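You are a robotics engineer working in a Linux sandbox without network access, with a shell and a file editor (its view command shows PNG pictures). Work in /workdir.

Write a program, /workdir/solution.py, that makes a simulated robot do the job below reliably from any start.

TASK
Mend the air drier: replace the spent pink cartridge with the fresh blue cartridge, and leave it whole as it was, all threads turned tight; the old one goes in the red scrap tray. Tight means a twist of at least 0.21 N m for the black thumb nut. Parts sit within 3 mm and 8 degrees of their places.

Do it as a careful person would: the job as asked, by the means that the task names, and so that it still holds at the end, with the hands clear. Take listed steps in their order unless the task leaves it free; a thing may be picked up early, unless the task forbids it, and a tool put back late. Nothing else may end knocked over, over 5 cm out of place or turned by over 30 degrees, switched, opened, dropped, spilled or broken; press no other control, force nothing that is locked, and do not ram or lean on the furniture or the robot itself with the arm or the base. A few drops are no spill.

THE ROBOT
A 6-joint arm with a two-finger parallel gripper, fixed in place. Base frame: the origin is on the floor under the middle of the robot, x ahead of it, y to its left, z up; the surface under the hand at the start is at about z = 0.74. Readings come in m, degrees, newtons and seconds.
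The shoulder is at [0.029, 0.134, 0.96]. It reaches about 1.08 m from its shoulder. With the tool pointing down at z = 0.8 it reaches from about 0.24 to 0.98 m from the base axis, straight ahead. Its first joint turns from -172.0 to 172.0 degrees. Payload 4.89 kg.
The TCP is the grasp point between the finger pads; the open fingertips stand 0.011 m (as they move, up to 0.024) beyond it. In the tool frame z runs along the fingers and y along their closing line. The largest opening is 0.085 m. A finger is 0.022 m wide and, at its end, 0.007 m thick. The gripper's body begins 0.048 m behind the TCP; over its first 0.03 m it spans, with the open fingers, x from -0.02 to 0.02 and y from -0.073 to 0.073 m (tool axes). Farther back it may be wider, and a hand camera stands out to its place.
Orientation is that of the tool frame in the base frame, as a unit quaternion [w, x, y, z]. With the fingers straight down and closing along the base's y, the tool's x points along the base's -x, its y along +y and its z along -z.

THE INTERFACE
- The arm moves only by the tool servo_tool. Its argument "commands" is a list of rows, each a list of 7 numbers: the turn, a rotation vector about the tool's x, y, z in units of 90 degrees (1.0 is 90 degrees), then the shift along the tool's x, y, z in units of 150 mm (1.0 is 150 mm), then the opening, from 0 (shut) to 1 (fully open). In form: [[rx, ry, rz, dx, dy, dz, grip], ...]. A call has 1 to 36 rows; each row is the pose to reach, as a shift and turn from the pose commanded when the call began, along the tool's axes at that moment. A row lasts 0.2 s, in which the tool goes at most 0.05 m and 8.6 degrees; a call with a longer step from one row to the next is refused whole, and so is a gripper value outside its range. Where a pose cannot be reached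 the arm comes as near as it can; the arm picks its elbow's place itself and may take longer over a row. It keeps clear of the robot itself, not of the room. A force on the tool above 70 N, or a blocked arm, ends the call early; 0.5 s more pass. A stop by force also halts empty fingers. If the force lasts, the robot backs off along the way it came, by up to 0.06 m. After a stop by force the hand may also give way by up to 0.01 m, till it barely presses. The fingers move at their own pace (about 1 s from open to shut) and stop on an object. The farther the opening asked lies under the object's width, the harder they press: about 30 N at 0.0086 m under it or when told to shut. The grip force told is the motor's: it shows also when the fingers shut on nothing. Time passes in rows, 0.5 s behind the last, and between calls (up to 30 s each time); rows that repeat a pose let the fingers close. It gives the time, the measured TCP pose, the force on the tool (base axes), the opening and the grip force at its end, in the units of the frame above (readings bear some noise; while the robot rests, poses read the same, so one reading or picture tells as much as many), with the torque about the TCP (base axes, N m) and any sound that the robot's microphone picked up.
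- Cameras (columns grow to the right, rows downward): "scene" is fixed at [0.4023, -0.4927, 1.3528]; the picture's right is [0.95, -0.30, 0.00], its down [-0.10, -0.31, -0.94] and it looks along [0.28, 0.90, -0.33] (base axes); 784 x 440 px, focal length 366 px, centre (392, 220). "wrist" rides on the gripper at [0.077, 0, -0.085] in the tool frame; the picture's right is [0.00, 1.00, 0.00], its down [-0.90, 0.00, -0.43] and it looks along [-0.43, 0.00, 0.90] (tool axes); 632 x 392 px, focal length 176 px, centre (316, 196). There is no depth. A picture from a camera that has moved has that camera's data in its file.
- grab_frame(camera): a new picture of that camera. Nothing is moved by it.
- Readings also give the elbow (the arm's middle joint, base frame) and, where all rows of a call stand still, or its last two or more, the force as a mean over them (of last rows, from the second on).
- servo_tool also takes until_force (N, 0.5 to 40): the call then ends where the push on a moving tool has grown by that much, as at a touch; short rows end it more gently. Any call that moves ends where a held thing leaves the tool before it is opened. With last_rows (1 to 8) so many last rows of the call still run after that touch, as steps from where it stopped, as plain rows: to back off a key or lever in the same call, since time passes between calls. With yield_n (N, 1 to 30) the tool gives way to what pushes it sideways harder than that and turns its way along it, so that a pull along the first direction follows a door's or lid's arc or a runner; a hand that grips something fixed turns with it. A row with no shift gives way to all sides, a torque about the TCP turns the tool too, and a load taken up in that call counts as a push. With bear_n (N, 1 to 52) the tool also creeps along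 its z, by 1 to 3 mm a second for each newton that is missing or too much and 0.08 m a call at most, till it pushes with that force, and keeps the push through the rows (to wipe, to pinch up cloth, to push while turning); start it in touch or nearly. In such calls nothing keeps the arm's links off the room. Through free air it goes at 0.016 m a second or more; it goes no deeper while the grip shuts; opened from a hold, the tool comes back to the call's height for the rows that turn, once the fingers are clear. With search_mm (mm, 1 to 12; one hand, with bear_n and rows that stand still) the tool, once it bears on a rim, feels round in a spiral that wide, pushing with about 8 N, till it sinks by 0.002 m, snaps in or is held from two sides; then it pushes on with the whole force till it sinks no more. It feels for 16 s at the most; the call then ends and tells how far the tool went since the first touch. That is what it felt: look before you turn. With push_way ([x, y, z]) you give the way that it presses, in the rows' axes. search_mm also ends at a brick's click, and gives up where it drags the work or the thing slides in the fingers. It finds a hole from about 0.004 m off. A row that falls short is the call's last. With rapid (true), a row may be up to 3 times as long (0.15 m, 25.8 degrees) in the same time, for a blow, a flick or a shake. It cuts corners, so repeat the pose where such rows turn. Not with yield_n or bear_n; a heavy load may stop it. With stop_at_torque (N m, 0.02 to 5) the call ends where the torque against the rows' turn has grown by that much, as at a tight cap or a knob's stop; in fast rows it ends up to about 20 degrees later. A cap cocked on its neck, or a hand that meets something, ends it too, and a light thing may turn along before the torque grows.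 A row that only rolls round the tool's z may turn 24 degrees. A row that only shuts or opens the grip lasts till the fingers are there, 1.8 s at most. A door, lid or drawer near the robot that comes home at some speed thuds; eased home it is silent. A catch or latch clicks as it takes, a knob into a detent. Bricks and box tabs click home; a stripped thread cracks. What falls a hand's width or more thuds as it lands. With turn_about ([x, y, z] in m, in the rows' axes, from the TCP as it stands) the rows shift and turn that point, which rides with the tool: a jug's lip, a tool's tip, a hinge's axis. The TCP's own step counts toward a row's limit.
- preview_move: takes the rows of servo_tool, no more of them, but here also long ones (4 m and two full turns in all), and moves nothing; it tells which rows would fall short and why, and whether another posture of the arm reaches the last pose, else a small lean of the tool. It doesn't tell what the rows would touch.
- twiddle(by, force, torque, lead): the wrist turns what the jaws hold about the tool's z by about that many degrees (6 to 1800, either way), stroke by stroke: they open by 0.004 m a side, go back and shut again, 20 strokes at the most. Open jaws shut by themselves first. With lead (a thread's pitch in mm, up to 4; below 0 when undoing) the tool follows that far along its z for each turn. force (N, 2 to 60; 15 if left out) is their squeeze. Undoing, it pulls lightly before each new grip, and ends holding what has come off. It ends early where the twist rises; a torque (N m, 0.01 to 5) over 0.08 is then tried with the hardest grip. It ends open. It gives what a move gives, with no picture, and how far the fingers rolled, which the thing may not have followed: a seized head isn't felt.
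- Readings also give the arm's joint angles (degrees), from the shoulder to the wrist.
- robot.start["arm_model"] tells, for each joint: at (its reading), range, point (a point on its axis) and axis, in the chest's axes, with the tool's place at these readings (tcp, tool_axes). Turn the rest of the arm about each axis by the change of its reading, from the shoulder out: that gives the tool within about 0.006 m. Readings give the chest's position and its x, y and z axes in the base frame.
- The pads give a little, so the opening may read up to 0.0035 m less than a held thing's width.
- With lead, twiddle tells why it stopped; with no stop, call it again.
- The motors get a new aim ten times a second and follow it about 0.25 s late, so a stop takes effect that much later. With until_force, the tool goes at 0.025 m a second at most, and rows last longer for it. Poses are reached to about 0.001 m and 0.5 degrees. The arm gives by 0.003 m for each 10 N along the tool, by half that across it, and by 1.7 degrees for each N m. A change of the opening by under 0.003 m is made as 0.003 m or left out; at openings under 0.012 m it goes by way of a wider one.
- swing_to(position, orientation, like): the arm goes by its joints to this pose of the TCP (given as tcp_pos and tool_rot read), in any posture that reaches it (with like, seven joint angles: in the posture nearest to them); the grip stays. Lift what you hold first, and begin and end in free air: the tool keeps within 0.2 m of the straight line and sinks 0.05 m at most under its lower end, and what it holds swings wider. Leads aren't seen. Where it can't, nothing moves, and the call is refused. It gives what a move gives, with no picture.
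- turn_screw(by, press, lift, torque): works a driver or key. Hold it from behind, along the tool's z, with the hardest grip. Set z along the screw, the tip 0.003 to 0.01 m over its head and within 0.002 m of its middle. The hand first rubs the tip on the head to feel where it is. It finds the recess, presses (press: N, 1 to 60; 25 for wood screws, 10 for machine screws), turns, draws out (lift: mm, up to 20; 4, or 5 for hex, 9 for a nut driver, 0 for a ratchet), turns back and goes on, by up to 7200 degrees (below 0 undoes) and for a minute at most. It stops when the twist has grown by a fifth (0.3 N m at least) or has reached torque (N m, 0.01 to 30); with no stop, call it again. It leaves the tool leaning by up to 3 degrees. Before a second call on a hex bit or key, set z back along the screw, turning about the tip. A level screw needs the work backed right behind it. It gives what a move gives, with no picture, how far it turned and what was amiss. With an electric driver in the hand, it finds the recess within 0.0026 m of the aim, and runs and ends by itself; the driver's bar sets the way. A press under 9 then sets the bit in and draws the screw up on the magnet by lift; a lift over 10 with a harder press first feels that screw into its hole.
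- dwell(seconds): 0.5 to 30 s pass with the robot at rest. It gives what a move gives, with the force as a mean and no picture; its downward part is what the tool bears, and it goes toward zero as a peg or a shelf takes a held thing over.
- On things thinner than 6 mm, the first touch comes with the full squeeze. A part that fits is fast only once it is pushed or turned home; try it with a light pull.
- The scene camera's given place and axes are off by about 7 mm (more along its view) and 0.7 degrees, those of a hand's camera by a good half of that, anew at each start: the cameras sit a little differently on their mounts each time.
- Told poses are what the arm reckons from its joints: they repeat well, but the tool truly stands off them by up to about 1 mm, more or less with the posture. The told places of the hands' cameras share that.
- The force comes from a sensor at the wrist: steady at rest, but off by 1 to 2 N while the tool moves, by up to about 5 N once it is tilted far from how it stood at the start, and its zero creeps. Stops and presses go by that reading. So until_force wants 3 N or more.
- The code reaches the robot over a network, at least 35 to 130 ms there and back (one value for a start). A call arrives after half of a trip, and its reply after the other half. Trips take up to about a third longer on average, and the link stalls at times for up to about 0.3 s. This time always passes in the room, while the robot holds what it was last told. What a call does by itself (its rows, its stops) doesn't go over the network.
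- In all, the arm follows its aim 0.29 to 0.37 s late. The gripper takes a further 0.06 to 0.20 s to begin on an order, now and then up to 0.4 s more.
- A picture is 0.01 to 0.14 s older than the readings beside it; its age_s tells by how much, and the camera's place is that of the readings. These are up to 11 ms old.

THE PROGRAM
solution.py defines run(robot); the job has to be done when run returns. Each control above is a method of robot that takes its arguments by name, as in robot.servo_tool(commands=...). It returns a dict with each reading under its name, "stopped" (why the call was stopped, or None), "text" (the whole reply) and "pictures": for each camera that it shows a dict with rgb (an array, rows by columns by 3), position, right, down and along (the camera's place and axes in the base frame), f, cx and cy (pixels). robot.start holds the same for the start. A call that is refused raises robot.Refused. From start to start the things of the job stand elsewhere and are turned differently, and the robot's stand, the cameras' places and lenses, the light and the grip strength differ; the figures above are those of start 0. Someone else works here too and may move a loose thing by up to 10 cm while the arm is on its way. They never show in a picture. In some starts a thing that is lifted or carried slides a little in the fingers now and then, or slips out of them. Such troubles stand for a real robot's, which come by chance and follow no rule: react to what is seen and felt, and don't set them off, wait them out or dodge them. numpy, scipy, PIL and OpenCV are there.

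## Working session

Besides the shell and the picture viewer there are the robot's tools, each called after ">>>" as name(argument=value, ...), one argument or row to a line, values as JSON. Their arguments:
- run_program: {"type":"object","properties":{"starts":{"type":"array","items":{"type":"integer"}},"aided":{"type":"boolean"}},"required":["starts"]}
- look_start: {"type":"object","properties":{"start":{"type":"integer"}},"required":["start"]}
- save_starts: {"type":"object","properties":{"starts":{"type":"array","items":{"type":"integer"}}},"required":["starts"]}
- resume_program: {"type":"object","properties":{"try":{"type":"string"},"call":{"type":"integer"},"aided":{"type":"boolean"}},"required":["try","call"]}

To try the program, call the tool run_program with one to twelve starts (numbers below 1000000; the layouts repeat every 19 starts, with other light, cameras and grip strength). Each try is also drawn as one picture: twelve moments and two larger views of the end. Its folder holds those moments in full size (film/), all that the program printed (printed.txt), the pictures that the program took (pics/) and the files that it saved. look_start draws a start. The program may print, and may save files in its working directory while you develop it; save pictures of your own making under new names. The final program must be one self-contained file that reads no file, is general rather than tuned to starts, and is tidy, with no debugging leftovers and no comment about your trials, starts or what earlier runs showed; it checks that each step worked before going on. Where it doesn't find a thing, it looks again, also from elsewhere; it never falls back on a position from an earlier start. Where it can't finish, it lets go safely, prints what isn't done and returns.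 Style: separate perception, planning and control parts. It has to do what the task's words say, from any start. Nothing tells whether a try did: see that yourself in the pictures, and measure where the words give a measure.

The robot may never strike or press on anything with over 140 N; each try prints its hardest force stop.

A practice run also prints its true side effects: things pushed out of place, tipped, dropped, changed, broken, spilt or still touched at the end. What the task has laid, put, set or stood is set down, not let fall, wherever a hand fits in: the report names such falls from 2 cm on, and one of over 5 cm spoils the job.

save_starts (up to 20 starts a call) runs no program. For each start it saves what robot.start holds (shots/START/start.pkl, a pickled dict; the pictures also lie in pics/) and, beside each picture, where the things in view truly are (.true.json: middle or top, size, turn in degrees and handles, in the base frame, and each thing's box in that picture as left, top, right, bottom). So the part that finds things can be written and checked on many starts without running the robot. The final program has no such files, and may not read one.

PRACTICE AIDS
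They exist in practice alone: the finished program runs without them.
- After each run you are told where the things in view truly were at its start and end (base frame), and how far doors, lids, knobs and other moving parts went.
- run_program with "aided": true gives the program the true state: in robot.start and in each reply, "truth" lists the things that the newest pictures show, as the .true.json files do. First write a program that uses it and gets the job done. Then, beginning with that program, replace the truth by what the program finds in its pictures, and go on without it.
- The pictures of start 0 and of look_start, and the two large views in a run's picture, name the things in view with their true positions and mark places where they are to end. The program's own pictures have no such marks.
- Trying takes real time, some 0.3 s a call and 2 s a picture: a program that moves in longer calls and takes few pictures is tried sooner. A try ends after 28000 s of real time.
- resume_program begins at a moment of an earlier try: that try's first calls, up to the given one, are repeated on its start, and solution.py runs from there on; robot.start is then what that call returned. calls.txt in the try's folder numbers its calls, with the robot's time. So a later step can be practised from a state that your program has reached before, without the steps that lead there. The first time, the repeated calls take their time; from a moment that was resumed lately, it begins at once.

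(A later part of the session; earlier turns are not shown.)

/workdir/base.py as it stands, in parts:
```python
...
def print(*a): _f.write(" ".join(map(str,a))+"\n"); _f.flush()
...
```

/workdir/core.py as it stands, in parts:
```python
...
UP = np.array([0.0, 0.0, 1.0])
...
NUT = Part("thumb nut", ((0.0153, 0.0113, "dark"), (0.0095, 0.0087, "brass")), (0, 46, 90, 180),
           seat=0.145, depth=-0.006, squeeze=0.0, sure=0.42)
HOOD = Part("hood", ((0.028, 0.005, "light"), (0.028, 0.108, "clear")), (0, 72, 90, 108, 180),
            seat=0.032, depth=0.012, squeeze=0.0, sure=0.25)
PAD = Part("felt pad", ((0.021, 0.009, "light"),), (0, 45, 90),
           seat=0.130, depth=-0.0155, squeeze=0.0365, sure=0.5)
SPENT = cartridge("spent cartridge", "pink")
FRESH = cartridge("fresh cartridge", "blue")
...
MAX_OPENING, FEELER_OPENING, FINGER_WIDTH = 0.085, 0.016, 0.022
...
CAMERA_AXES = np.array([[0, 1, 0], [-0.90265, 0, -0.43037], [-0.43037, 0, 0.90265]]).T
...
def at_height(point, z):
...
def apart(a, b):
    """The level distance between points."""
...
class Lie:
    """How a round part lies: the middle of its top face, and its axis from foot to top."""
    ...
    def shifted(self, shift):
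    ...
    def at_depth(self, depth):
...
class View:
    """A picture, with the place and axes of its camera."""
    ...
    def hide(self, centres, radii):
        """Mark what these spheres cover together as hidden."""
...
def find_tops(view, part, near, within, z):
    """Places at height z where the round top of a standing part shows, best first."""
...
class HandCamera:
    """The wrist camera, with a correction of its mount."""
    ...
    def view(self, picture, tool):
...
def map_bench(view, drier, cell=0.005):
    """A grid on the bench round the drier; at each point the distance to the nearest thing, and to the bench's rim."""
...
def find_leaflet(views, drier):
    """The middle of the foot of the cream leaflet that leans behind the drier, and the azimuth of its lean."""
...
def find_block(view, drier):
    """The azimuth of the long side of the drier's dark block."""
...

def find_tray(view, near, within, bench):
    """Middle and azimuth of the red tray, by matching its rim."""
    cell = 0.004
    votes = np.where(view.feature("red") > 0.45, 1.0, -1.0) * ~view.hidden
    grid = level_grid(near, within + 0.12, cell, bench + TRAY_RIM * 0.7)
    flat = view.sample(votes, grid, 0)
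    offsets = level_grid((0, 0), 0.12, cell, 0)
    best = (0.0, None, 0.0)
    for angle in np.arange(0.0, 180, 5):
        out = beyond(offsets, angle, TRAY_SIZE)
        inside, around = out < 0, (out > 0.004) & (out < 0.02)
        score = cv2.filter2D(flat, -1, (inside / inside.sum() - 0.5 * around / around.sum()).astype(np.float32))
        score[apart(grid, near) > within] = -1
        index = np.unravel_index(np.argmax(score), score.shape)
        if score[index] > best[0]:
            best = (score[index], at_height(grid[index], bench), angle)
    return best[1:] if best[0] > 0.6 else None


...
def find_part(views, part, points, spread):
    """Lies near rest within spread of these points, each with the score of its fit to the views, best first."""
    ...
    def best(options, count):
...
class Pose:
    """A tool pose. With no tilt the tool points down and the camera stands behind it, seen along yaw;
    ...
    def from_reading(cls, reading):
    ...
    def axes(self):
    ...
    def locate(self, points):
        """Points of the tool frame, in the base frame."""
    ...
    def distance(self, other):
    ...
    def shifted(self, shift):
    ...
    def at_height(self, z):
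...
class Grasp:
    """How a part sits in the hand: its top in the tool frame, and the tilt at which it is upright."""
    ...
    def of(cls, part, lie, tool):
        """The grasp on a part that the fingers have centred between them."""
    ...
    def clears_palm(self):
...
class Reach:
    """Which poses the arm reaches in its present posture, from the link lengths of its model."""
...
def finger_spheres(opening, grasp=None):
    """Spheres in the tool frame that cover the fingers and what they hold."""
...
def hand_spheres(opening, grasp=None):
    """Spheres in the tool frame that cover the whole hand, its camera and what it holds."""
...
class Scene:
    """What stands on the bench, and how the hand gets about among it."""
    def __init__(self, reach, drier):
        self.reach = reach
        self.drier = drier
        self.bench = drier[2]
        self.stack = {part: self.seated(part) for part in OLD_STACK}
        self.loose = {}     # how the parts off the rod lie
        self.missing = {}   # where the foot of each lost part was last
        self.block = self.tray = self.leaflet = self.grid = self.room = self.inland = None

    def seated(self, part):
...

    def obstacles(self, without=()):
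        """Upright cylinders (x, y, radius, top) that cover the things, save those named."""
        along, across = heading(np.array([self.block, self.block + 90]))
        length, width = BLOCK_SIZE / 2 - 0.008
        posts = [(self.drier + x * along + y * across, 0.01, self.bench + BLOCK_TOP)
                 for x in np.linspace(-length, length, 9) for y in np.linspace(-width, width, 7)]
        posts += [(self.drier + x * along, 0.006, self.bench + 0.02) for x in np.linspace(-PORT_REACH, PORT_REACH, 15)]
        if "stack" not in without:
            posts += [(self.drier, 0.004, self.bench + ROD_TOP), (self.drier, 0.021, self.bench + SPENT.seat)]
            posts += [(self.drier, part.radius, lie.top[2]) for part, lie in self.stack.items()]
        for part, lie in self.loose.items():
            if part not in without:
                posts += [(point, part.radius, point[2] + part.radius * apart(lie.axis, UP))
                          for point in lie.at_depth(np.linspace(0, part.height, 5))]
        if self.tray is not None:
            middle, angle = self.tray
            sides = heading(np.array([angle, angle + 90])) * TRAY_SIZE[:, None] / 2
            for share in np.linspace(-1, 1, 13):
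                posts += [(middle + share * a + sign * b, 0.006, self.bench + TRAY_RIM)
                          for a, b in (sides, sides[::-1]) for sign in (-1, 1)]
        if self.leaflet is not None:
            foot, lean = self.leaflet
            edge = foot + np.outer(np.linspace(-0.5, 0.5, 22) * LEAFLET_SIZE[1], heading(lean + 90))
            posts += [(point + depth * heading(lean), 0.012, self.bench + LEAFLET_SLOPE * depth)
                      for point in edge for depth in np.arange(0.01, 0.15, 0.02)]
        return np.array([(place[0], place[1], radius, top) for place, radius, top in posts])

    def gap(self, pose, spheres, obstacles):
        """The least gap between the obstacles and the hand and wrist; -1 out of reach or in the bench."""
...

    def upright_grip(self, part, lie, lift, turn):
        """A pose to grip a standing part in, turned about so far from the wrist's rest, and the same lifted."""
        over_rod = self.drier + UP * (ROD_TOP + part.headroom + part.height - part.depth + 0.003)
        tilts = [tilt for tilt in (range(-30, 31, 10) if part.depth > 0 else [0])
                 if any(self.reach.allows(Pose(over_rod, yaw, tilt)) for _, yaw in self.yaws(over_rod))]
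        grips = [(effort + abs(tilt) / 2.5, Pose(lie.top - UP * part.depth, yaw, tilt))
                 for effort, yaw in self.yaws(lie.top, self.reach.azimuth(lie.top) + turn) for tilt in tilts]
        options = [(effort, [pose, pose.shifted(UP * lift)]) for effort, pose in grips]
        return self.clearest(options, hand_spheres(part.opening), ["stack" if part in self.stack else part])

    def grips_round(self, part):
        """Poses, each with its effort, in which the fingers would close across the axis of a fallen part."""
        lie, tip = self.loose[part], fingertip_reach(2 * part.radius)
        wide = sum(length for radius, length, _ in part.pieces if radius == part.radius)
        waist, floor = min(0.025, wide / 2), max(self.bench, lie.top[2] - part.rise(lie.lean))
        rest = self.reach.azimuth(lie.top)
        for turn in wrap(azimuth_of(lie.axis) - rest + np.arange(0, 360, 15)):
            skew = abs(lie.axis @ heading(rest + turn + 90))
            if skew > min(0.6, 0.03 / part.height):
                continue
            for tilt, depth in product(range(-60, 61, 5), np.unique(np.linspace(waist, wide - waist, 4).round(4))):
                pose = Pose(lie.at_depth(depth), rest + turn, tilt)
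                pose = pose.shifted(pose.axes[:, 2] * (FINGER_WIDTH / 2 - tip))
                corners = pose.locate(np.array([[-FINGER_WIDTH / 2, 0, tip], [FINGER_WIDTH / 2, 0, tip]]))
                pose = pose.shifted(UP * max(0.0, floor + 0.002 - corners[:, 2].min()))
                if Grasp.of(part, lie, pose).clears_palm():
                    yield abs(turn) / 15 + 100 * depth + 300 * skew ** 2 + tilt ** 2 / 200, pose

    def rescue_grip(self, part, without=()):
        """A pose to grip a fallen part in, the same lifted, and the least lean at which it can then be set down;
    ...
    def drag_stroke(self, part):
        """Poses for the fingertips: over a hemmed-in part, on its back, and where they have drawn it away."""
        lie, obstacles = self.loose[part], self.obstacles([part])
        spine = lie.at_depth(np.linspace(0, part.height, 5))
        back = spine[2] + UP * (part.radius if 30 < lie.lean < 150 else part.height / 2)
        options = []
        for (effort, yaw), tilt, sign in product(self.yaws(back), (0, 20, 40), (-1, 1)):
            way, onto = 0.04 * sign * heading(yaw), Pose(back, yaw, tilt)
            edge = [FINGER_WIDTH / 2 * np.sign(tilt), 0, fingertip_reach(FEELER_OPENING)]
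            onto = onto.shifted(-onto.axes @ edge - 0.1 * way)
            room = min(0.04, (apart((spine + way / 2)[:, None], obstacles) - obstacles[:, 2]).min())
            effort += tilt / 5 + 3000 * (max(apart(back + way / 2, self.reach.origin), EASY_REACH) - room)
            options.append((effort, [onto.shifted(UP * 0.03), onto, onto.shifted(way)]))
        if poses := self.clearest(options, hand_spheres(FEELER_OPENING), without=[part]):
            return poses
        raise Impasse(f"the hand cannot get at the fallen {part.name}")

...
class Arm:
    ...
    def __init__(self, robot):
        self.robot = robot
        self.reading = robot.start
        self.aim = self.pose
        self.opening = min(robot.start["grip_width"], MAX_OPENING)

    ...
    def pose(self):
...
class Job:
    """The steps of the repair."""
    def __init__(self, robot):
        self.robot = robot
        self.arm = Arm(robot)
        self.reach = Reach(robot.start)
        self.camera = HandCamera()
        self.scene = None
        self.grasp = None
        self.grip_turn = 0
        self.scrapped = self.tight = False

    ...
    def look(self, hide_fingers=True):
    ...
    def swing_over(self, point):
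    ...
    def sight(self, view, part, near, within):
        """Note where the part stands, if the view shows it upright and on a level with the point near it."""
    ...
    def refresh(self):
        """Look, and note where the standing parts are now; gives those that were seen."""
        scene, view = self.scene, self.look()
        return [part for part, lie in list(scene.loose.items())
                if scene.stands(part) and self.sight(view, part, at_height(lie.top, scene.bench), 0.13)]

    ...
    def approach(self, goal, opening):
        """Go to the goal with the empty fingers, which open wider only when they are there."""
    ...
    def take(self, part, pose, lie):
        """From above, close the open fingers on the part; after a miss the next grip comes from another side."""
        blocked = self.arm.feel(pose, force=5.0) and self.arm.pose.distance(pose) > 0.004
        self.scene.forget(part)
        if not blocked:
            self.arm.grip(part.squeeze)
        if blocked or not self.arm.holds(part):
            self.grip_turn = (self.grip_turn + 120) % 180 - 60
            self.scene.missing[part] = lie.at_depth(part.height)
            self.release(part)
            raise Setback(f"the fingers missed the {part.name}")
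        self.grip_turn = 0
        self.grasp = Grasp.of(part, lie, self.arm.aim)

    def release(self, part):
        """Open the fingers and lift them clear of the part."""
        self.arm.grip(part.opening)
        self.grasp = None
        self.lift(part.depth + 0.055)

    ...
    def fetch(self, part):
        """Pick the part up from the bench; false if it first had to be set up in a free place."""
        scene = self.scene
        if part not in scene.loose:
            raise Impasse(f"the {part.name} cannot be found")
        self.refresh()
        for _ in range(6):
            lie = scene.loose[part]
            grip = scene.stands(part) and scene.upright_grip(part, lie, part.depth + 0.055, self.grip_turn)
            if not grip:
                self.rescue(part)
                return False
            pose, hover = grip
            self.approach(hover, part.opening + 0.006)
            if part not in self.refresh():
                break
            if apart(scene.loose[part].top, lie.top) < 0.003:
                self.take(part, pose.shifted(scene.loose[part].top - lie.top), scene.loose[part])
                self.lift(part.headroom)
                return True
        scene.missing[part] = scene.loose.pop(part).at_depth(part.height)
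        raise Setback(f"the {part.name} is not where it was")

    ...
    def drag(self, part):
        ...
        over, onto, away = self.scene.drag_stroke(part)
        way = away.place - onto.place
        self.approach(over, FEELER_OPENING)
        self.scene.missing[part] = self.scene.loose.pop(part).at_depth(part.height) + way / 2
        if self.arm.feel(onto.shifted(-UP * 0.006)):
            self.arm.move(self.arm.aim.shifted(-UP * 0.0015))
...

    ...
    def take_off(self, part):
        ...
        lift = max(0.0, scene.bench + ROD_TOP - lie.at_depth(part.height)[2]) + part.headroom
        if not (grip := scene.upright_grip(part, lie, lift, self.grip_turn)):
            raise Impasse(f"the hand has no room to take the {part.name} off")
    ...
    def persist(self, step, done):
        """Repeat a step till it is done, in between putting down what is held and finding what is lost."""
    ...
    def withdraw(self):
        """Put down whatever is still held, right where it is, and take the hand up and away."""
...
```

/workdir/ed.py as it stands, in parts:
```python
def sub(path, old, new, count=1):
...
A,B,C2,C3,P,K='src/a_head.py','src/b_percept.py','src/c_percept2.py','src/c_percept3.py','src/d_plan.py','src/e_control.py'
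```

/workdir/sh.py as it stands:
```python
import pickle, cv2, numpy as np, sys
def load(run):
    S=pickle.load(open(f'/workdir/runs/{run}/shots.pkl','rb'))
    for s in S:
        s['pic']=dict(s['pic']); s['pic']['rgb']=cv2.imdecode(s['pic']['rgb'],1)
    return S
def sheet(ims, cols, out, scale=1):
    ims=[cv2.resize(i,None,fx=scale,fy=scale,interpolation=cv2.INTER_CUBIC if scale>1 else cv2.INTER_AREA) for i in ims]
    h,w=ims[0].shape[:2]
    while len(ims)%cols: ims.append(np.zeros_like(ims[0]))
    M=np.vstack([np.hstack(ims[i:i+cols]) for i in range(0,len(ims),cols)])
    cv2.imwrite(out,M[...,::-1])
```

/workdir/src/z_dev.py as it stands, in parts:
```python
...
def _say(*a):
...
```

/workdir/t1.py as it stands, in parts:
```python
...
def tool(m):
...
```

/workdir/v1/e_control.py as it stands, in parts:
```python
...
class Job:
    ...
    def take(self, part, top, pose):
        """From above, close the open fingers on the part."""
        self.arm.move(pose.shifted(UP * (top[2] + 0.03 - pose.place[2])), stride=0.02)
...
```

>>> run_program(
  starts=[50022],
)

```text
start 50022: the program ran to its end; ended at 731 s after 164 calls; force stops 0; side effects: none; picture: runs/031_start50022/film.png
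truly, at the start (base frame, m): red bowl seal middle [0.798, -0.218, 0.77], turned -135.0 degrees; felt pad middle [0.798, -0.218, 0.781], turned -135.0 degrees; fresh blue cartridge middle [0.925, -0.216, 0.782], turned 43.0 degrees; clear drier hood middle [0.798, -0.218, 0.828], turned -135.0 degrees; black thumb nut middle [0.798, -0.218, 0.895], turned -135.0 degrees; spent pink cartridge middle [0.798, -0.218, 0.828], turned -135.0 degrees; drier scrap top [0.607, -0.437, 0.744], turned -132.0 degrees
truly, at the end (base frame, m): red bowl seal middle [0.798, -0.218, 0.77], turned -135.0 degrees; felt pad middle [0.798, -0.218, 0.781], turned -135.0 degrees; fresh blue cartridge middle [0.797, -0.218, 0.828], turned 28.0 degrees; clear drier hood middle [0.799, -0.218, 0.828], turned -135.0 degrees; black thumb nut middle [0.798, -0.218, 0.895], turned -39.0 degrees; spent pink cartridge middle [0.606, -0.439, 0.786], turned -135.0 degrees; drier scrap top [0.607, -0.437, 0.744], turned -132.0 degrees
Setback: the fresh cartridge has left the fingers.
The drier is mended.
```

```bash
cd /workdir && grep -n "SCENE\|SETBACK\|^drier" runs/031_start50022/dev.txt | cut -c1-400; sed -n 50,72p runs/030_start50022/calls.txt; ls exp; cat exp.sh; cat runs/030_start50022/pics/085_wrist.json
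```

```text
73:SETBACK the fresh cartridge has left the fingers
74:   SCENE tray (array([ 0.605, -0.439,  0.74 ]), 50.0) {'thumb': (array([ 0.642, -0.244,  0.76 ]), array([0., 0., 1.])), 'hood': (array([ 0.797, -0.055,  0.853]), array([0., 0., 1.])), 'felt ': (array([ 0.781, -0.365,  0.749]), array([0., 0., 1.])), 'spent': (array([ 0.606, -0.44 ,  0.828]), array([0., 0., 1.]))} {'fresh': array([ 0.872, -0.219,  0.814])}
167:drier [ 0.79693728 -0.21910625  0.7400791 ] corr [-4.37159788  0.93806677  5.71893454  0.50950904 -0.0222531  -0.13905092] cpu 12.864773845
50 300.2 s servo_tool
51 300.3 s grab_frame
52 304.5 s servo_tool
53 309.5 s servo_tool
54 311.9 s servo_tool
55 315.8 s servo_tool
56 318.9 s servo_tool
57 321.1 s servo_tool
58 323.4 s servo_tool
59 327.5 s servo_tool
60 329.2 s servo_tool
61 329.3 s grab_frame
62 333.1 s servo_tool
63 333.2 s grab_frame
64 337.0 s servo_tool
65 337.1 s grab_frame
66 347.9 s servo_tool
67 348.0 s grab_frame
68 351.9 s servo_tool
69 352.1 s grab_frame
70 355.9 s servo_tool
71 356.0 s grab_frame
72 358.2 s grab_frame
e1.py
e2.py
e3.py
e4.py
e5.py
e6.py
e7.py
#!/bin/bash
# usage: exp.sh file.py  -> solution.py = core + dev + experiment
cd /workdir
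cat src/[a-y]_*.py > core.py
cat core.py src/z_dev.py "$1" > solution.py
python3 -c "import solution"
{"position": [0.6425, -0.5192, 1.0387], "right": [-0.8493, 0.5278, 0.0002], "down": [0.4769, 0.7671, 0.4292], "along": [0.2264, 0.3647, -0.9032], "f": 175.6, "cx": 316.0, "cy": 196.0, "age_s": 0.034}
```

```bash
cd /workdir && cat src/c_percept3.py; cat exp/e3.py
```

```text
def visible(part, lie, eye, points):
    """Which of these points of a part its own opaque pieces do not hide from the eye."""
    rays = points[:, None] + unit(eye - points)[:, None] * np.geomspace(0.001, 0.05, 8)[:, None] - lie.top
    depth = -rays @ lie.axis
    out = np.linalg.norm(rays + depth[..., None] * lie.axis, axis=-1)
    free, start = np.ones(len(points), bool), 0.0
    for radius, length, look in part.pieces:
        if look != "clear":
            free &= ~((out < radius - 0.00005) & (depth > start) & (depth < start + length)).any(axis=1)
        start += length
    return free


def sketch(part, lie, eye):
    """What the eye sees of a part: (points, short steps along) of its edges, and (points, areas) by look."""
    toward = eye - lie.top
    first = unit(toward - (toward @ lie.axis) * lie.axis + 1e-9)
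    second = np.cross(lie.axis, first)
    turn = np.linspace(0, 2 * np.pi, 24, endpoint=False)[:, None]
    spokes, rounds = np.cos(turn) * first + np.sin(turn) * second, np.cos(turn) * second - np.sin(turn) * first
    rings, lines, patches, start = set(), [], {}, 0.0
    for radius, length, look in part.pieces:
        count = int(length / 0.008) + 1
        middles = lie.at_depth(start + (np.arange(count) + 0.5) * length / count)
        graze = min(1.0, radius / max(toward @ first, 1e-9))
        for side in (-1, 1):
            lines.append((middles + radius * (graze * first + side * np.sqrt(1 - graze ** 2) * second),
                          np.tile(lie.axis * length / count, (count, 1))))
        wall = (middles[:, None] + radius * spokes[::2]).reshape(-1, 3)
        surfaces = [(wall, np.tile(spokes[::2], (count, 1)) * radius * length / count)]
        for depth, outward in ((start, lie.axis), (start + length, -lie.axis)):
            rings.add((radius, round(depth, 4)))
            if look != "clear":
                rings.add((BORE_RADIUS, round(depth, 4)))
                surfaces.append((lie.at_depth(depth) + 0.7 * radius * spokes[::2], outward * radius ** 2 / 2))
        for points, normals in surfaces:
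            areas = np.maximum((unit(eye - points) * normals).sum(axis=1), 0) * visible(part, lie, eye, points)
            patches.setdefault(look, []).append((points[areas > 0], areas[areas > 0]))
        start += length
    lines += [(lie.at_depth(depth) + radius * spokes, rounds * radius * turn[1]) for radius, depth in sorted(rings)]
    points, steps = map(np.concatenate, zip(*lines))
    seen = visible(part, lie, eye, points)
    return (points[seen], steps[seen]), {look: [*map(np.concatenate, zip(*both))] for look, both in patches.items()}


def match(views, part, lie, shifts, blur=0.0):
    """For each shift of the part from this lie: how well the views show its edges, and its colours."""
    edge, colour = np.zeros(len(shifts)), np.zeros(len(shifts))
    for view in views:
        (points, steps), patches = sketch(part, lie, view.place)
        way = (view.project(points + steps / 2) - view.project(points - steps / 2)) @ [1, 1j]
        weights = way ** 2 / (np.abs(way) + 1e-9) / np.abs(way).sum()
        pixels = view.project(points + shifts[:, None])
        cosine, sine = (read_pixels(image, pixels, 0) for image in view.edges(blur))
        edge += cosine @ weights.real + sine @ weights.imag
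        shares = {look: np.sqrt(areas.sum()) + 1e-9 for look, (_, areas) in patches.items()}
        for look, (points, areas) in patches.items():
            likeness = view.sample(view.likeness(look), points + shifts[:, None], 0)
            colour += likeness @ areas / shares[look] / sum(shares.values())
    return edge / len(views), colour / len(views)


def polish(views, part, lie):
    """Fit the place and axis of a part to the views; gives its lie and the score of the fit."""
    middle = lie.at_depth(part.height / 2)
    first = unit(np.cross(lie.axis, [0.3, 0.9, 0.1]))
    turns = np.array([first, np.cross(lie.axis, first)]) / max(part.radius, part.height / 2)

    def varied(x):
        axis = unit(lie.axis + x[3:] / 1000 @ turns)
        return Lie(middle + x[:3] / 1000 + axis * part.height / 2, axis)

    def score(x):
        edge, colour = match(views, part, varied(x), np.zeros((1, 3)), 0.5)
        return edge[0] + 0.3 * colour[0]

    options = {"initial_simplex": 1.5 * np.eye(6, 5, -1), "xatol": 0.1, "fatol": 0.002, "maxfev": 250}
    fit = minimize(lambda x: -score(x), np.zeros(5), method="Nelder-Mead", options=options)
    return varied(fit.x), -fit.fun


def suspects(views, part, near, within, bench):
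    """Points of the bench over which the views agree on the part's colours."""
    cell, found = 0.005, []
    looks = {look for _, _, look in part.pieces}
    for z in {round(part.rise(0) - 0.003, 3), part.radius}:
        grid = level_grid(near, within, cell, bench + z)
        votes = np.mean([np.max([view.sample(view.likeness(look), grid, 0) for look in looks], axis=0)
                         for view in views], axis=0)
        size = 2 * int(0.7 * part.radius / cell) + 1
        score = ndimage.uniform_filter(votes, size) - 0.7 * ndimage.uniform_filter(votes, 3 * size + 2)
        found += peaks(score, grid, 0.35, 0.04, 4)
    return [at_height(point, bench) for point, _ in found]


def find_part(views, part, points, spread):
    """Lies near rest within spread of these points, each with the score of its fit to the views, best first."""
    shifts = level_grid((0, 0), spread, 0.003, 0).reshape(-1, 3)
    step = 15 if part.height > 0.05 else 30

    def best(options, count):
        return sorted(options, key=lambda option: -option[1])[:count]

    def options_at(point):
        for lean in part.leans:
            for azimuth in np.arange(0.0, 360, step if 0 < lean < 180 else 360):
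                lie = Lie.resting(part, point, lean, azimuth)
                edge, colour = match(views, part, lie, shifts, 1.2)
                score = edge + 0.2 * colour
                yield lie.shifted(shifts[score.argmax()]), score.max()

    options = [option for point in points if views for option in best(options_at(point), 2 if len(points) > 1 else 4)]
    return best([polish(views, part, lie) for lie, _ in best(options, 6)], 6)


def right_way_round(part, lie, last):
    """Tell the like ends of a pad or cartridge apart: the top is the higher, or the farther from where it stood."""
    way = UP if part is PAD or lie.lean < 45 else at_height(lie.at_depth(part.height / 2) - last, 0)
    return lie if part in (NUT, HOOD) or lie.axis @ way >= 0 else Lie(lie.at_depth(part.height), -lie.axis)


def find_slide(view, part, lie):
    """How far a held part has slid down from this lie."""
    slides = np.arange(-0.005, part.slack + 0.003, 0.0005)
    edge, _ = match([view], part, lie, -UP * slides[:, None], 1.2)
    return slides[edge.argmax()]




# ---- experiment: let go of each part once, somewhere on its way ----
import random as _random
MOST_ROUNDS = 40
_follow0, _take0, _unscrew0 = Arm.follow, Job.take, Job.unscrew
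_st = dict(job=None, left=None, used=set(), phase=None)
_persist0 = Job.persist
def _persist(self, step, done):
    _st["job"] = self; _st["phase"] = id(step)
    ok = _persist0(self, step, done)
    return ok
Job.persist = _persist
def _follow(self, poses, **o):
    j = _st["job"]
    if j is None or j.grasp is None or o or _inspect.stack(0)[1].function != "carry":
        return _follow0(self, poses, **o)
    if _st["phase"] not in _st["used"]:
        _st["used"].add(_st["phase"])
        if len(_st["used"]) == 1: _random.seed(int(j.scene.drier[0] * 1e7) + SEED)
        _st["left"] = _random.randint(2, 20 if j.grasp.part in (NUT, PAD) else 30)
    if _st["left"] is None:
        return _follow0(self, poses, **o)
    if _st["left"] >= len(poses) or _st["left"] > 33:
        _st["left"] -= len(poses)
        if _st["left"] < 0: _st["left"] = 0
        return _follow0(self, poses, **o)
    k, part = _st["left"], j.grasp.part
    _st["left"] = None
    rows = [self._row(p) for p in poses[:k + 2]]
    for r in rows[k:]: r[-1] = (2 * part.radius + 0.006) / MAX_OPENING
    self.reading = self.robot.servo_tool(commands=rows)
    self.aim = self.pose
    _say("DROP", part.name, np.round(j.grasp.foot(self.aim) - j.scene.drier, 3))
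    self.opening = 0.01
    _follow0(self, [self.aim] * 2)
    return True
Arm.follow = _follow
_recover0 = Job.recover
def _recover(self, part):
    _recover0(self, part)
    s = self.scene
    lie = s.loose.get(part) or s.stack.get(part)
    _say("FOUND", part.name, "rod" if part in s.stack else "", lie and (np.round(lie.at_depth(part.height / 2), 3), round(lie.lean)))
Job.recover = _recover
print = lambda *a: _say("PRINT", *a) if str(a[0]).startswith("Setback") else (_say("PRINT", *a), __import__("builtins").print(*a))
SEED = 3
```

```bash
cd /workdir && cat > t30.py <<'E'
from core import *
import json, pickle, glob
np.set_printoptions(suppress=True, precision=4)
corr=np.array([-4.37159788,0.93806677,5.71893454,0.50950904,-0.0222531,-0.13905092])
def vw(n):
    p=json.load(open(f'runs/030_start50022/pics/{n:03d}_wrist.json')); p['rgb']=cv2.imread(f'runs/030_start50022/pics/{n:03d}_wrist.png')[...,::-1]
    ax=np.column_stack([p[k] for k in ('right','down','along')]); R=ax@CAMERA_AXES.T
    place=np.array(p['position'])+R@corr[:3]/1000
    return View(p,place,ax@Rotation.from_rotvec(corr[3:],degrees=True).as_matrix())
dr=np.array([0.79693728,-0.21910625,0.7400791])
for n in (2,5,7,74,76,78,81,83,85,86,96,98,101,103,105,107,108,127,130,131,293):
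    print(n, find_tray(vw(n), np.array([0.6,-0.44,0.74]),0.1,0.74))
for ns in ((81,83,85),(103,105,107),(125,127,130)):
    r=find_part([vw(n) for n in ns],SPENT,[np.array([0.712,-0.406,0.74])],0.012)
    print(ns,[(l.at_depth(0.042),l.axis,round(s,2)) for l,s in r[:2]])
E
python3 t30.py
```

```text
2 (array([ 0.608, -0.44 ,  0.74 ]), np.float64(50.0))
5 (array([ 0.604, -0.444,  0.74 ]), np.float64(50.0))
7 None
74 (array([ 0.596, -0.444,  0.74 ]), np.float64(45.0))
76 (array([ 0.6  , -0.444,  0.74 ]), np.float64(45.0))
78 (array([ 0.6 , -0.44,  0.74]), np.float64(45.0))
81 (array([ 0.596, -0.44 ,  0.74 ]), np.float64(45.0))
83 (array([ 0.6  , -0.444,  0.74 ]), np.float64(45.0))
85 (array([ 0.6 , -0.44,  0.74]), np.float64(45.0))
86 (array([ 0.6 , -0.44,  0.74]), np.float64(45.0))
96 (array([ 0.6 , -0.44,  0.74]), np.float64(45.0))
98 (array([ 0.6  , -0.444,  0.74 ]), np.float64(45.0))
101 (array([ 0.6 , -0.44,  0.74]), np.float64(45.0))
103 (array([ 0.596, -0.444,  0.74 ]), np.float64(45.0))
105 (array([ 0.6  , -0.444,  0.74 ]), np.float64(45.0))
107 (array([ 0.6 , -0.44,  0.74]), np.float64(45.0))
108 (array([ 0.6 , -0.44,  0.74]), np.float64(45.0))
127 (array([ 0.6  , -0.444,  0.74 ]), np.float64(45.0))
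130 (array([ 0.6 , -0.44,  0.74]), np.float64(45.0))
131 (array([ 0.6 , -0.44,  0.74]), np.float64(45.0))
293 (array([ 0.6  , -0.444,  0.74 ]), np.float64(45.0))
(81, 83, 85) [(array([ 0.7128, -0.4071,  0.7611]), array([ 0.4352, -0.9001, -0.0203]), np.float64(0.69)), (array([ 0.7128, -0.4071,  0.7611]), array([ 0.4359, -0.8998, -0.0198]), np.float64(0.69))]
(103, 105, 107) [(array([ 0.7126, -0.4074,  0.7614]), array([ 0.4262, -0.9045, -0.0183]), np.float64(0.69)), (array([ 0.7126, -0.4074,  0.7615]), array([ 0.4248, -0.905 , -0.0208]), np.float64(0.69))]
(125, 127, 130) [(array([ 0.7127, -0.4072,  0.7611]), array([-0.429 ,  0.9031,  0.0191]), np.float64(0.69)), (array([ 0.7127, -0.4072,  0.7611]), array([ 0.4289, -0.9031, -0.0193]), np.float64(0.69))]
```

```bash
cd /workdir && ls shots | head -30; cat > t31.py <<'E'
exec(open('t30.py').read().split('for n in (2,5')[0])
st=pickle.load(open(sorted(glob.glob('shots/*/start.pkl'))[0],'rb'))
import os
for d in ('50022',str(50022%19)):
    if os.path.exists(f'shots/{d}/start.pkl'): st=pickle.load(open(f'shots/{d}/start.pkl','rb')); print('using',d); break
reach=Reach(st); sc=Scene(reach,dr)
views=[vw(n) for n in (2,5,7,10,13,15)]
sc.grid,sc.room,sc.inland=map_bench(views[0],dr); sc.block=find_block(views[1],dr); sc.leaflet=find_leaflet(views,dr)
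sc.tray=(np.array([0.605,-0.439,0.74]),50.0)
sc.stack={}
sc.loose={NUT:Lie(np.array([0.642,-0.244,0.76]),UP),HOOD:Lie(np.array([0.797,-0.055,0.853]),UP),PAD:Lie(np.array([0.781,-0.365,0.749]),UP),FRESH:Lie(np.array([0.925,-0.216,0.824]),UP)}
v=vw(83)
for p in (NUT,HOOD,PAD):
    print(p.name, find_tops(v,p,dr,0.3,0.74+p.height)[:1])
for ax in (np.array([0.43,-0.903,-0.02]),-np.array([0.43,-0.903,-0.02])):
    mid=np.array([0.7127,-0.4072,0.7611]); sc.loose[SPENT]=Lie(mid+ax*0.042,ax)
    g=sc.rescue_grip(SPENT); print(g, sc.leaflet, sc.block)
    if g: print(sc.gap(g[0],hand_spheres(SPENT.opening),sc.obstacles([SPENT])), Grasp.of(SPENT,sc.loose[SPENT],g[0]))
E
python3 t31.py
```

```text
0
1
10
11
12
13
14
15
16
17
18
2
3
4
5
6
7
8
9
using 14
thumb nut [(array([ 0.8609, -0.5111,  0.76  ]), 0.48708027601242065)]
hood [(array([ 0.8309, -0.4071,  0.853 ]), 0.2167234569787979)]
felt pad [(array([ 0.7869, -0.3651,  0.749 ]), 0.40100768208503723)]
(Pose(place=array([ 0.7102, -0.4021,  0.7716]), yaw=np.float64(115.4633450618716), tilt=0, roll=0.0), Pose(place=array([ 0.7102, -0.4021,  0.8416]), yaw=np.float64(115.4633450618716), tilt=0, roll=0.0), np.int64(-90)) (array([ 0.8719, -0.3891,  0.7401]), np.float64(324.0)) 45.0
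0.00262832334930674 Grasp(part=Part(name='spent cartridge', pieces=((0.021, 0.005, 'pink'), (0.021, 0.074, 'pink'), (0.021, 0.005, 'pink')), leans=(0, 90), seat=0.046, depth=0.01, squeeze=0.0, sure=0.33), top=array([0.0477, 0.    , 0.0114]), tilt=np.float64(-91.14558590599772))
(Pose(place=array([ 0.7087, -0.3988,  0.771 ]), yaw=np.float64(-64.5366549381284), tilt=20, roll=0.0), Pose(place=array([ 0.7087, -0.3988,  0.841 ]), yaw=np.float64(-64.5366549381284), tilt=20, roll=0.0), np.int64(0)) (array([ 0.8719, -0.3891,  0.7401]), np.float64(324.0)) 45.0
0.002156370618033237 Grasp(part=Part(name='spent cartridge', pieces=((0.021, 0.005, 'pink'), (0.021, 0.074, 'pink'), (0.021, 0.005, 'pink')), leans=(0, 90), seat=0.046, depth=0.01, squeeze=0.0, sure=0.33), top=array([ 0.0339,  0.    , -0.0027]), tilt=np.float64(-68.8544140940023))
```

```bash
cd /workdir && cat exp/e7.py | head -40; python3 - <<'E'
import pickle
st=pickle.load(open('/workdir/shots/14/start.pkl','rb'))
print({k:st[k] for k in ('arm_model','chest position')})
E
python3 lg.py 031_start50022 44 62
```

```text
def run(robot):
    arm = Arm(robot); reach = Reach(robot.start)
    nut = lambda: [t for t in robot.grab_frame(camera="wrist")["truth"] if "nut" in t["name"]][0]
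    t = nut(); top = np.array(t["centre"]) + UP * 0.01
    pose = Pose(top - UP * NUT.depth, reach.azimuth(top) + 60)
    arm.grip(NUT.opening); arm.move(pose.shifted(UP * 0.04)); arm.feel(pose); arm.grip(0.0); arm.grip(0.0)
    y0 = arm.pose.yaw; out = []
    def turn(step, n):
        a = arm.aim
        arm.follow([replace(a, yaw=a.yaw + step * k) for k in range(1, n + 1)])
        out.append(f"{arm.pose.yaw - y0:.0f}/{nut()['yaw']:.0f}/{arm.reading['moment'][2]:.2f}" + ("!" + arm.reading["text"].split("heard")[1][:12] if "heard" in arm.reading["text"] else ""))
    for k in range(6): turn(4, 2)
    for k in range(22): turn(-4, 2)
    print(" ".join(out))
    arm.grip(NUT.opening); arm.move(pose.shifted(UP * 0.06))
{'arm_model': {'at': [-27.65, -1.1, 0.0, 88.93, 87.81, 89.99, -27.64], 'range': [[-170.0, 170.0], [-95.0, 112.0], [0.0, 0.0], [2.0, 164.0], [-66.0, 273.0], [-170.0, 170.0], [-175.0, 175.0]], 'point': [[0.06, 0.0, 0.0], [0.124, 0.1222, 0.0], [0.124, 0.1222, 0.0], [0.056, 0.01, 0.4249], [0.403, -0.1718, 0.4397], [0.462, -0.0593, 0.4397], [0.5505, -0.1056, 0.3397]], 'axis': [[0.0, 0.0, 1.0], [0.464, 0.8858, 0.0], [0.0, 0.0, 0.0], [0.464, 0.8858, 0.0], [-0.464, -0.8858, 0.0], [-0.8858, 0.464, 0.0004], [-0.0003, 0.0003, -1.0]], 'slides': [False, False, False, False, False, False, False], 'tcp': [0.5505, -0.1056, 0.1976], 'tool_axes': [[-1.0, 0.0001, 0.0003], [0.0001, 1.0, 0.0003], [-0.0003, 0.0003, -1.0]]}, 'chest position': [0.0, -0.0, 0.96]}
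44 t=288.5 take_off>take>grip> .7968 -.2191 .8955 -27. .1 -.1 F -.33 .07 .83 w .0373 2.6
45 t=290.4 take_off>lift> .7966 -.2189 .9429 -27. .1 -.2 F -.2 .1 -.7 w .0373 2.8
46 park>refresh>look PIC wrist
47 t=295.1 park>set_down>travel> .7818 -.3645 .7855 -27. .1 -.2 F -.3 -.07 -.33 w .0373 2.8
48 t=297.3 park>set_down>lower>feel> .7819 -.3642 .7651 -27. .1 -.2 F -.4 .0 .0 w .0373 2.9 row 8: TOUCH
49 t=299.0 park>set_down>release>grip> .7819 -.3642 .7652 -27. .1 -.2 F -.27 .05 -.18 w .0639 .1
50 t=300.7 set_down>release>lift> .7819 -.3644 .805 -27. .1 -.2 F .1 .3 -.6 w .0639 .0
51 park>set_down>look PIC wrist
52 t=305.0 take_off>approach>travel> .7958 -.2193 .9441 -26.5 . .4 F -.33 -.03 -.27 w .0639 .1
53 t=310.0 scrap>take_off>take>feel> .7961 -.2193 .8601 -26.5 . .4 F -.2 .5 -.1 w .0639 .2
54 t=311.7 scrap>take_off>take>grip> .7962 -.2192 .8604 -26.5 -.1 .2 F -.19 .49 .05 w .0421 31.9
55 t=315.6 scrap>take_off>lift> .7964 -.219 1.008 -26.5 . .4 F .1 .6 -1.7 w .0421 32.0
56 t=320.9 scrap>travel> .6322 -.4533 .8801 -26.3 .1 -.1 F -.22 .19 -1.77 w .0421 32.1
57 scrap>look PIC wrist
58 t=323.0 scrap>set_down>travel> .6047 -.4398 .8538 -26.3 .1 -.1 F .14 -.56 -1.19 w .0421 32.0
59 t=325.8 scrap>set_down>lower>feel> .6049 -.4397 .8184 -26.3 .1 . F -.4 -.4 .1 w .0421 31.9 row 11: TOUCH
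60 t=327.4 scrap>set_down>release>grip> .6049 -.4396 .8184 -26.3 .1 . F -.55 -.1 -.18 w .0639 .0
61 t=329.7 set_down>release>lift> .605 -.4395 .8831 -26.3 .1 . F -.4 .2 -.3 w .0639 .1
62 scrap>set_down>look PIC wrist
```

```bash
cd /workdir && cat > exp/e8.py <<'E'


# ---- experiment: go on from the failed rescue ----
_MODEL = {'arm_model': {'at': [-27.65, -1.1, 0.0, 88.93, 87.81, 89.99, -27.64], 'point': [[0.06, 0.0, 0.0], [0.124, 0.1222, 0.0], [0.124, 0.1222, 0.0], [0.056, 0.01, 0.4249], [0.403, -0.1718, 0.4397], [0.462, -0.0593, 0.4397], [0.5505, -0.1056, 0.3397]], 'axis': [[0.0, 0.0, 1.0], [0.464, 0.8858, 0.0], [0.0, 0.0, 0.0], [0.464, 0.8858, 0.0], [-0.464, -0.8858, 0.0], [-0.8858, 0.464, 0.0004], [-0.0003, 0.0003, -1.0]], 'tcp': [0.5505, -0.1056, 0.1976]}, 'chest position': [0.0, -0.0, 0.96]}
_rinit = Reach.__init__
Reach.__init__ = lambda self, start: _rinit(self, _MODEL)
MOST_ROUNDS = 10
def _mend(self):
    self.camera.correction = np.array([-4.37159788, 0.93806677, 5.71893454, 0.50950904, -0.0222531, -0.13905092])
    dr = np.array([0.79693728, -0.21910625, 0.7400791])
    sc = Scene(self.reach, dr); sc.block = 45.0; sc.leaflet = (np.array([0.8719, -0.3891, 0.7401]), 324.0)
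    sc.tray = (np.array([0.605, -0.439, 0.74]), 50.0); sc.stack = {}
    sc.loose = {NUT: Lie(np.array([0.642, -0.244, 0.76]), UP), HOOD: Lie(np.array([0.64, -0.33, 0.853]), UP), PAD: Lie(np.array([0.7869, -0.3651, 0.749]), UP), FRESH: Lie(np.array([0.925, -0.216, 0.824]), UP)}
    self.scene = sc
    self.swing_over(dr); view = self.look()
    sc.grid, sc.room, sc.inland = map_bench(view, dr)
    for p in (NUT, HOOD): self.sight(view, p, at_height(sc.loose[p].top, sc.bench), 0.4); _say(p.name, sc.loose[p].top)
    sc.missing[SPENT] = np.array([0.69, -0.36, 0.8])
    ok = self.persist(self.scrap, self.is_scrapped)
    self.withdraw()
    return [] if ok else ["scrap"]
Job.mend = _mend
E
./exp.sh exp/e8.py
```

```text
(no output)
```

>>> resume_program(
  try="030_start50022",
  call=70,
)

```text
start 50022: the program ran to its end; ended at 622 s after 102 calls; force stops 0; side effects: none; picture: runs/032_start50022/film.png
truly, at the start (base frame, m): red bowl seal middle [0.798, -0.218, 0.77], turned -135.0 degrees; felt pad middle [0.798, -0.218, 0.781], turned -135.0 degrees; fresh blue cartridge middle [0.925, -0.216, 0.782], turned 43.0 degrees; clear drier hood middle [0.798, -0.218, 0.828], turned -135.0 degrees; black thumb nut middle [0.798, -0.218, 0.895], turned -135.0 degrees; spent pink cartridge middle [0.798, -0.218, 0.828], turned -135.0 degrees; drier scrap top [0.607, -0.437, 0.744], turned -132.0 degrees
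truly, at the end (base frame, m): red bowl seal middle [0.798, -0.218, 0.77], turned -135.0 degrees; felt pad middle [0.798, -0.218, 0.781], turned -135.0 degrees; fresh blue cartridge middle [0.925, -0.216, 0.782], turned 43.0 degrees; felt pad middle [0.789, -0.363, 0.744], turned -134.0 degrees; clear drier hood middle [0.633, -0.238, 0.797], turned -135.0 degrees; black thumb nut middle [0.812, -0.048, 0.75], turned 17.0 degrees; spent pink cartridge middle [0.713, -0.406, 0.761], turned 26.0 degrees; drier scrap top [0.599, -0.44, 0.744], turned -133.0 degrees
Setback: the fingers missed the spent cartridge.
Setback: the fingers missed the spent cartridge.
Setback: the fingers missed the spent cartridge.
Setback: the fingers missed the spent cartridge.
Setback: the fingers missed the spent cartridge.
Not done: scrap.
```

```bash
cd /workdir && python3 lg.py 032_start50022 s 3 4 | head -50
```

```text
...
19 t=404.0 fetch>rescue>take>feel> .7103 -.4008 .7873 115.6 -.1 .1 F .5 -.1 1.2 w .0639 .1 row 17: TOUCH
20 t=405.1 rescue>take>release>grip> .7101 -.4008 .7874 115.6 -.1 -.1 F .46 .13 1.22 w .0639 .3
21 t=407.5 take>release>lift> .7108 -.4014 .8521 115.6 -.1 -.1 F .0 .1 -.7 w .0639 .2
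SETBACK the fingers missed the spent cartridge
 SCENE tray array .605 -.439 .74 50.0 {thumb: array .812 -.049 .76 array. . 1. hood: array .631 -.238 .853 array. . 1. felt : array .789 -.363 .749 array. . 1. fresh: array .926 -.216 .824 array. . 1.
22 t=415.4 study>approach>travel> .7795 -.2997 1.0699 -140.7 .2 .2 F -.1 .2 -.9 w .0639 .1
23 t=416.8 study>approach>travel> .7794 -.2998 1.0699 -140.6 .1 .1 F -.25 .22 -.78 w .0639 .0
24 t=418.3 sweep>study>approach>grip> .7794 -.2998 1.0699 -140.6 .2 .2 F -.27 .21 -.77 w .0849 .1
...
39 t=456.2 fetch>rescue>take>feel> .7104 -.4018 .7872 115.3 -. .3 F .1 .6 1.3 w .0639 .5 row 17: TOUCH
40 t=457.4 rescue>take>release>grip> .7104 -.4018 .7873 115.3 -. .3 F .02 .85 1.21 w .0639 .2
41 t=459.7 take>release>lift> .71 -.4015 .852 115.3 -.1 .2 F -.1 .6 -1.4 w .0639 .0
SETBACK the fingers missed the spent cartridge
 SCENE tray array .605 -.439 .74 50.0 {thumb: array .812 -.049 .76 array. . 1. hood: array .631 -.238 .853 array. . 1. felt : array .789 -.364 .749 array. . 1. fresh: array .926 -.217 .824 array. . 1.
42 t=467.7 study>approach>travel> .7767 -.3002 1.0701 -140.7 -.1 .1 F .0 .6 -.5 w .0639 .1
43 t=468.6 study>approach>travel> .7766 -.3003 1.0701 -140.7 -.1 .1 F -.1 .45 -.6 w .0639 .0
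44 t=470.4 sweep>study>approach>grip> .7766 -.3003 1.0701 -140.7 -.1 .1 F -.11 .43 -.6 w .0849 .0
...
59 t=508.4 fetch>rescue>take>feel> .7105 -.4015 .7874 115.5 .1 .2 F .7 .3 1.2 w .0639 .0 row 17: TOUCH
60 t=509.6 rescue>take>release>grip> .7103 -.4015 .7874 115.5 .1 .1 F .81 .35 1.26 w .0639 .1
61 t=511.9 take>release>lift> .71 -.4016 .852 115.5 .1 .1 F -.2 .2 -1.1 w .0639 .0
SETBACK the fingers missed the spent cartridge
 SCENE tray array .605 -.439 .74 50.0 {thumb: array .811 -.05 .76 array. . 1. hood: array .631 -.238 .853 array. . 1. felt : array .788 -.364 .749 array. . 1. fresh: array .925 -.217 .824 array. . 1.}
62 t=519.9 study>approach>travel> .7777 -.2992 1.07 -140.7 .2 .2 F -.2 .3 -.7 w .0639 .0
63 t=521.2 study>approach>travel> .7777 -.2993 1.0698 -140.6 .2 .2 F -.21 .51 -.84 w .0639 .0
64 t=522.7 sweep>study>approach>grip> .7777 -.2993 1.0698 -140.6 .2 .2 F -.2 .5 -.85 w .0849 .0
...
79 t=560.2 fetch>rescue>take>feel> .7101 -.4017 .7871 115.7 .1 .3 F .5 .4 1.1 w .0639 .1 row 17: TOUCH
80 t=561.4 rescue>take>release>grip> .71 -.4017 .7871 115.7 .1 .3 F .68 .56 1.37 w .0639 .7
81 t=563.7 take>release>lift> .7097 -.4017 .8519 115.7 .1 .2 F -.1 .6 -1.5 w .0639 .1
SETBACK the fingers missed the spent cartridge
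 SCENE tray array .605 -.439 .74 50.0 {thumb: array .812 -.049 .76 array. . 1. hood: array .631 -.238 .853 array. . 1. felt : array .789 -.363 .749 array. . 1. fresh: array .926 -.216 .824 array. . 1.
82 t=571.7 study>approach>travel> .7761 -.2995 1.0704 -140.7 -.3 .1 F -.3 -.3 -.5 w .0639 .1
83 t=573.0 study>approach>travel> .7763 -.2999 1.0703 -140.6 -.5 . F -.29 -.31 -.62 w .0639 .1
84 t=574.5 sweep>study>approach>grip> .7763 -.2999 1.0703 -140.6 -.5 . F -.25 -.29 -.57 w .0849 .1
...
99 t=613.1 fetch>rescue>take>feel> .7104 -.4013 .7871 115.4 .1 .2 F .4 .0 .9 w .0639 .1 row 17: TOUCH
100 t=614.3 rescue>take>release>grip> .7103 -.4013 .7872 115.4 . .2 F .42 .21 .81 w .0639 .2
101 t=616.6 take>release>lift> .7099 -.4013 .8521 115.4 . .2 F -.5 .4 -1.1 w .0639 .0
SETBACK the fingers missed the spent cartridge
 SCENE tray array .605 -.439 .74 50.0 {thumb: array .813 -.049 .76 array. . 1. hood: array .631 -.238 .853 array. . 1. felt : array .789 -.363 .749 array. . 1. fresh: array .927 -.216 .824 array. . 1.
102 t=622.2 _mend>withdraw>travel> .6696 -.1559 1.0994 -26.4 .4 .1 F -.13 .0 -.73 w .0639 .1
drier .79693728 -.21910625 .7400791 corr -4.37159788 .93806677 5.71893454 .50950904 -.0222531 -.13905092 cpu 35.709389886
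```

```bash
cd /workdir && cat ed.py && cat > t32.py <<'E'
# tray scores and errors in the logged refresh views
from core import *
import glob, sys, re
from sh import load
import core, inspect
src=inspect.getsource(core.find_tray).replace("return best[1:] if best[0] > 0.6 else None","return best")
exec(src)
rows=[]
for d in sorted(glob.glob('runs/*/shots.pkl'))[-60:]:
    run=d.split('/')[1]
    try: S=load(run)
    except Exception as e: continue
    ref=None; views=[]
    for s in S:
        if s['cam']!='wrist' or s['drier'] is None: continue
        cam=HandCamera(); cam.correction=s['corr']; tool=Pose.from_reading(s['reading'])
        if s['where'].endswith('scrap>look'):
            v=cam.view(s['pic'],tool); sp=finger_spheres(s['reading']['grip_width'], Grasp(SPENT,s['grasp'][1],s['grasp'][2])); v.hide(tool.locate(sp[:,:3]),sp[:,3])
            ref=find_tray(v,at_height(tool.place,0.74),0.15,s['drier'][2])
        elif 'refresh' in s['where']:
            v=cam.view(s['pic'],tool)
            g=s['grasp'] and Grasp([p for p in (NUT,HOOD,PAD,SPENT,FRESH) if p.name==s['grasp'][0]][0],s['grasp'][1],s['grasp'][2])
            sp=finger_spheres(s['reading']['grip_width'],g); v.hide(tool.locate(sp[:,:3]),sp[:,3]); views.append((s['n'],v,s['drier'][2]))
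    if ref is None or ref[1] is None: continue
    for n,v,z in views[:14]:
        b=find_tray(v,ref[1],0.13,z)
        if b[1] is not None: rows.append((b[0],apart(b[1],ref[1]),abs((b[2]-ref[2]+90)%180-90),run,n))
import pickle; pickle.dump(rows,open('/tmp/trayrows.pkl','wb'))
R=np.array([r[:3] for r in rows])
for lo in np.arange(0.5,1.5,0.1):
    m=(R[:,0]>=lo)&(R[:,0]<lo+0.1)
    if m.any(): print(f'{lo:.1f}',m.sum(),np.round(np.percentile(R[m,1],[50,90,100])*1000,1),np.percentile(R[m,2],[50,90,100]))
print([ (round(r[0],2),round(r[1],3),r[2],r[3],r[4]) for r in rows if r[0]>1.1 and (r[1]>0.012 or r[2]>10)])
E
timeout 550 python3 t32.py
```

```text
def sub(path, old, new, count=1):
    s=open(path).read()
    assert old in s, (path, old)
    open(path,'w').write(s.replace(old,new,count))
def cut(path, start, end=None):
    s=open(path).read(); i=s.index(start); j=s.index(end,i) if end else len(s)
    return s[i:j]
A,B,C2,C3,P,K='src/a_head.py','src/b_percept.py','src/c_percept2.py','src/c_percept3.py','src/d_plan.py','src/e_control.py'
0.5 27 [25.3 36.6 44.2] [10. 90. 90.]
0.6 35 [ 24.3  42.5 110.6] [10. 80. 85.]
0.7 31 [31.2 53.4 78.6] [70. 90. 90.]
0.8 72 [ 0.  11.1 77.3] [ 0.  0. 90.]
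0.9 69 [ 5.7  8.9 52.6] [ 0.  0. 70.]
1.0 13 [ 5.7 49.6 77.7] [ 0. 17. 90.]
1.1 12 [ 4.  11.7 17.9] [ 0.   9.5 10. ]
1.2 14 [ 7.3 16.8 52.2] [0.  3.5 5. ]
1.3 96 [ 4.   8.9 48.7] [0. 0. 5.]
1.4 65 [ 0.   5.7 12.6] [0. 0. 5.]
[(np.float32(1.33), np.float64(0.013), np.float64(0.0), '016_start9', 104), (np.float32(1.29), np.float64(0.013), np.float64(0.0), '017_start1', 100), (np.float32(1.34), np.float64(0.049), np.float64(0.0), '022_start0', 24), (np.float32(1.4), np.float64(0.048), np.float64(0.0), '022_start0', 47), (np.float32(1.3), np.float64(0.052), np.float64(0.0), '022_start0', 70), (np.float32(1.41), np.float64(0.013), np.float64(5.0), '022_start8', 64), (np.float32(1.35), np.float64(0.014), np.float64(5.0), '022_start8', 75), (np.float32(1.21), np.float64(0.017), np.float64(5.0), '022_start8', 157), (np.float32(1.13), np.float64(0.012), np.float64(0.0), '022_start8', 160), (np.float32(1.26), np.float64(0.013), np.float64(0.0), '023_start14', 182), (np.float32(1.21), np.float64(0.016), np.float64(0.0), '023_start16', 150), (np.float32(1.13), np.float64(0.018), np.float64(0.0), '023_start16', 153)]
```

```bash
cd /workdir && python3 - <<'E'
from ed import *
sub(C2,'''def find_tray(view, near, within, bench):
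    """Middle and azimuth of the red tray, by matching its rim."""''','''def find_tray(view, near, within, bench, whole=False):
    """Middle and azimuth of the red tray, by matching its rim; if asked, only where nearly the whole of it shows."""''')
sub(C2,"return best[1:] if best[0] > 0.6 else None","return best[1:] if best[0] > (1.25 if whole else 0.6) else None")
sub(P,'''        self.missing = {}   # where the foot of each lost part was last
''','''        self.missing = {}   # where the foot of each lost part was last
        self.tried = []     # the poses in which the fingers have been at a part since they last got hold of one
''')
sub(P,'''    def obstacles(self, without=()):''','''    def is_untried(self, pose):
        return all(pose.distance(other) > 0.013 or abs(pose.axes[:, 1] @ other.axes[:, 1]) < 0.94
                   for other in self.tried)

    def obstacles(self, without=()):''')
sub(P,'''    def upright_grip(self, part, lie, lift, turn):
        """A pose to grip a standing part in, turned about so far from the wrist's rest, and the same lifted."""
''','''    def upright_grip(self, part, lie, lift):
        """A pose to grip a standing part in, and the same lifted; after a miss it comes from another side."""
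        turn = (0, 60, -60)[len(self.tried) % 3]
''')
sub(P,"if Grasp.of(part, lie, pose).clears_palm():","if self.is_untried(pose) and Grasp.of(part, lie, pose).clears_palm():")
sub(P,'''"""Poses, each with its effort, in which the fingers would close across the axis of a fallen part."""''','''"""Untried poses, each with its effort, in which the fingers would close across the axis of a fallen part."""''')
sub(P,'''            options.append((effort, [onto.shifted(UP * 0.03), onto, onto.shifted(way)]))
''','''            if self.is_untried(onto.shifted(way)):
                options.append((effort, [onto.shifted(UP * 0.03), onto, onto.shifted(way)]))
''')
sub(K,"        self.grip_turn = 0\n        self.scrapped","        self.scrapped")
sub(K,'''"""From above, close the open fingers on the part; after a miss the next grip comes from another side."""''','''"""From above, close the open fingers on the part."""''')
sub(K,"            self.grip_turn = (self.grip_turn + 120) % 180 - 60\n","            self.scene.tried.append(pose)\n")
sub(K,"        self.grip_turn = 0\n","        self.scene.tried.clear()\n")
sub(K,"part.depth + 0.055, self.grip_turn)","part.depth + 0.055)")
sub(K,"lift, self.grip_turn)","lift)")
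sub(K,'''        """Look, and note where the standing parts are now; gives those that were seen."""
        scene, view = self.scene, self.look()
''','''        """Look, and note where the tray and the standing parts are now; gives the parts that were seen."""
        scene, view = self.scene, self.look()
        if scene.tray is not None:
            scene.tray = find_tray(view, scene.tray[0], 0.13, scene.bench, whole=True) or scene.tray
''')
sub(K,'''        self.approach(over, FEELER_OPENING)
        self.scene.missing[part]''','''        self.approach(over, FEELER_OPENING)
        self.scene.tried.append(away)
        self.scene.missing[part]''')
E
grep -n "grip_turn" src/*.py; sed -i 's/MOST_ROUNDS = 10/MOST_ROUNDS = 24/' exp/e8.py; ./exp.sh exp/e8.py
```

```text
(no output)
```

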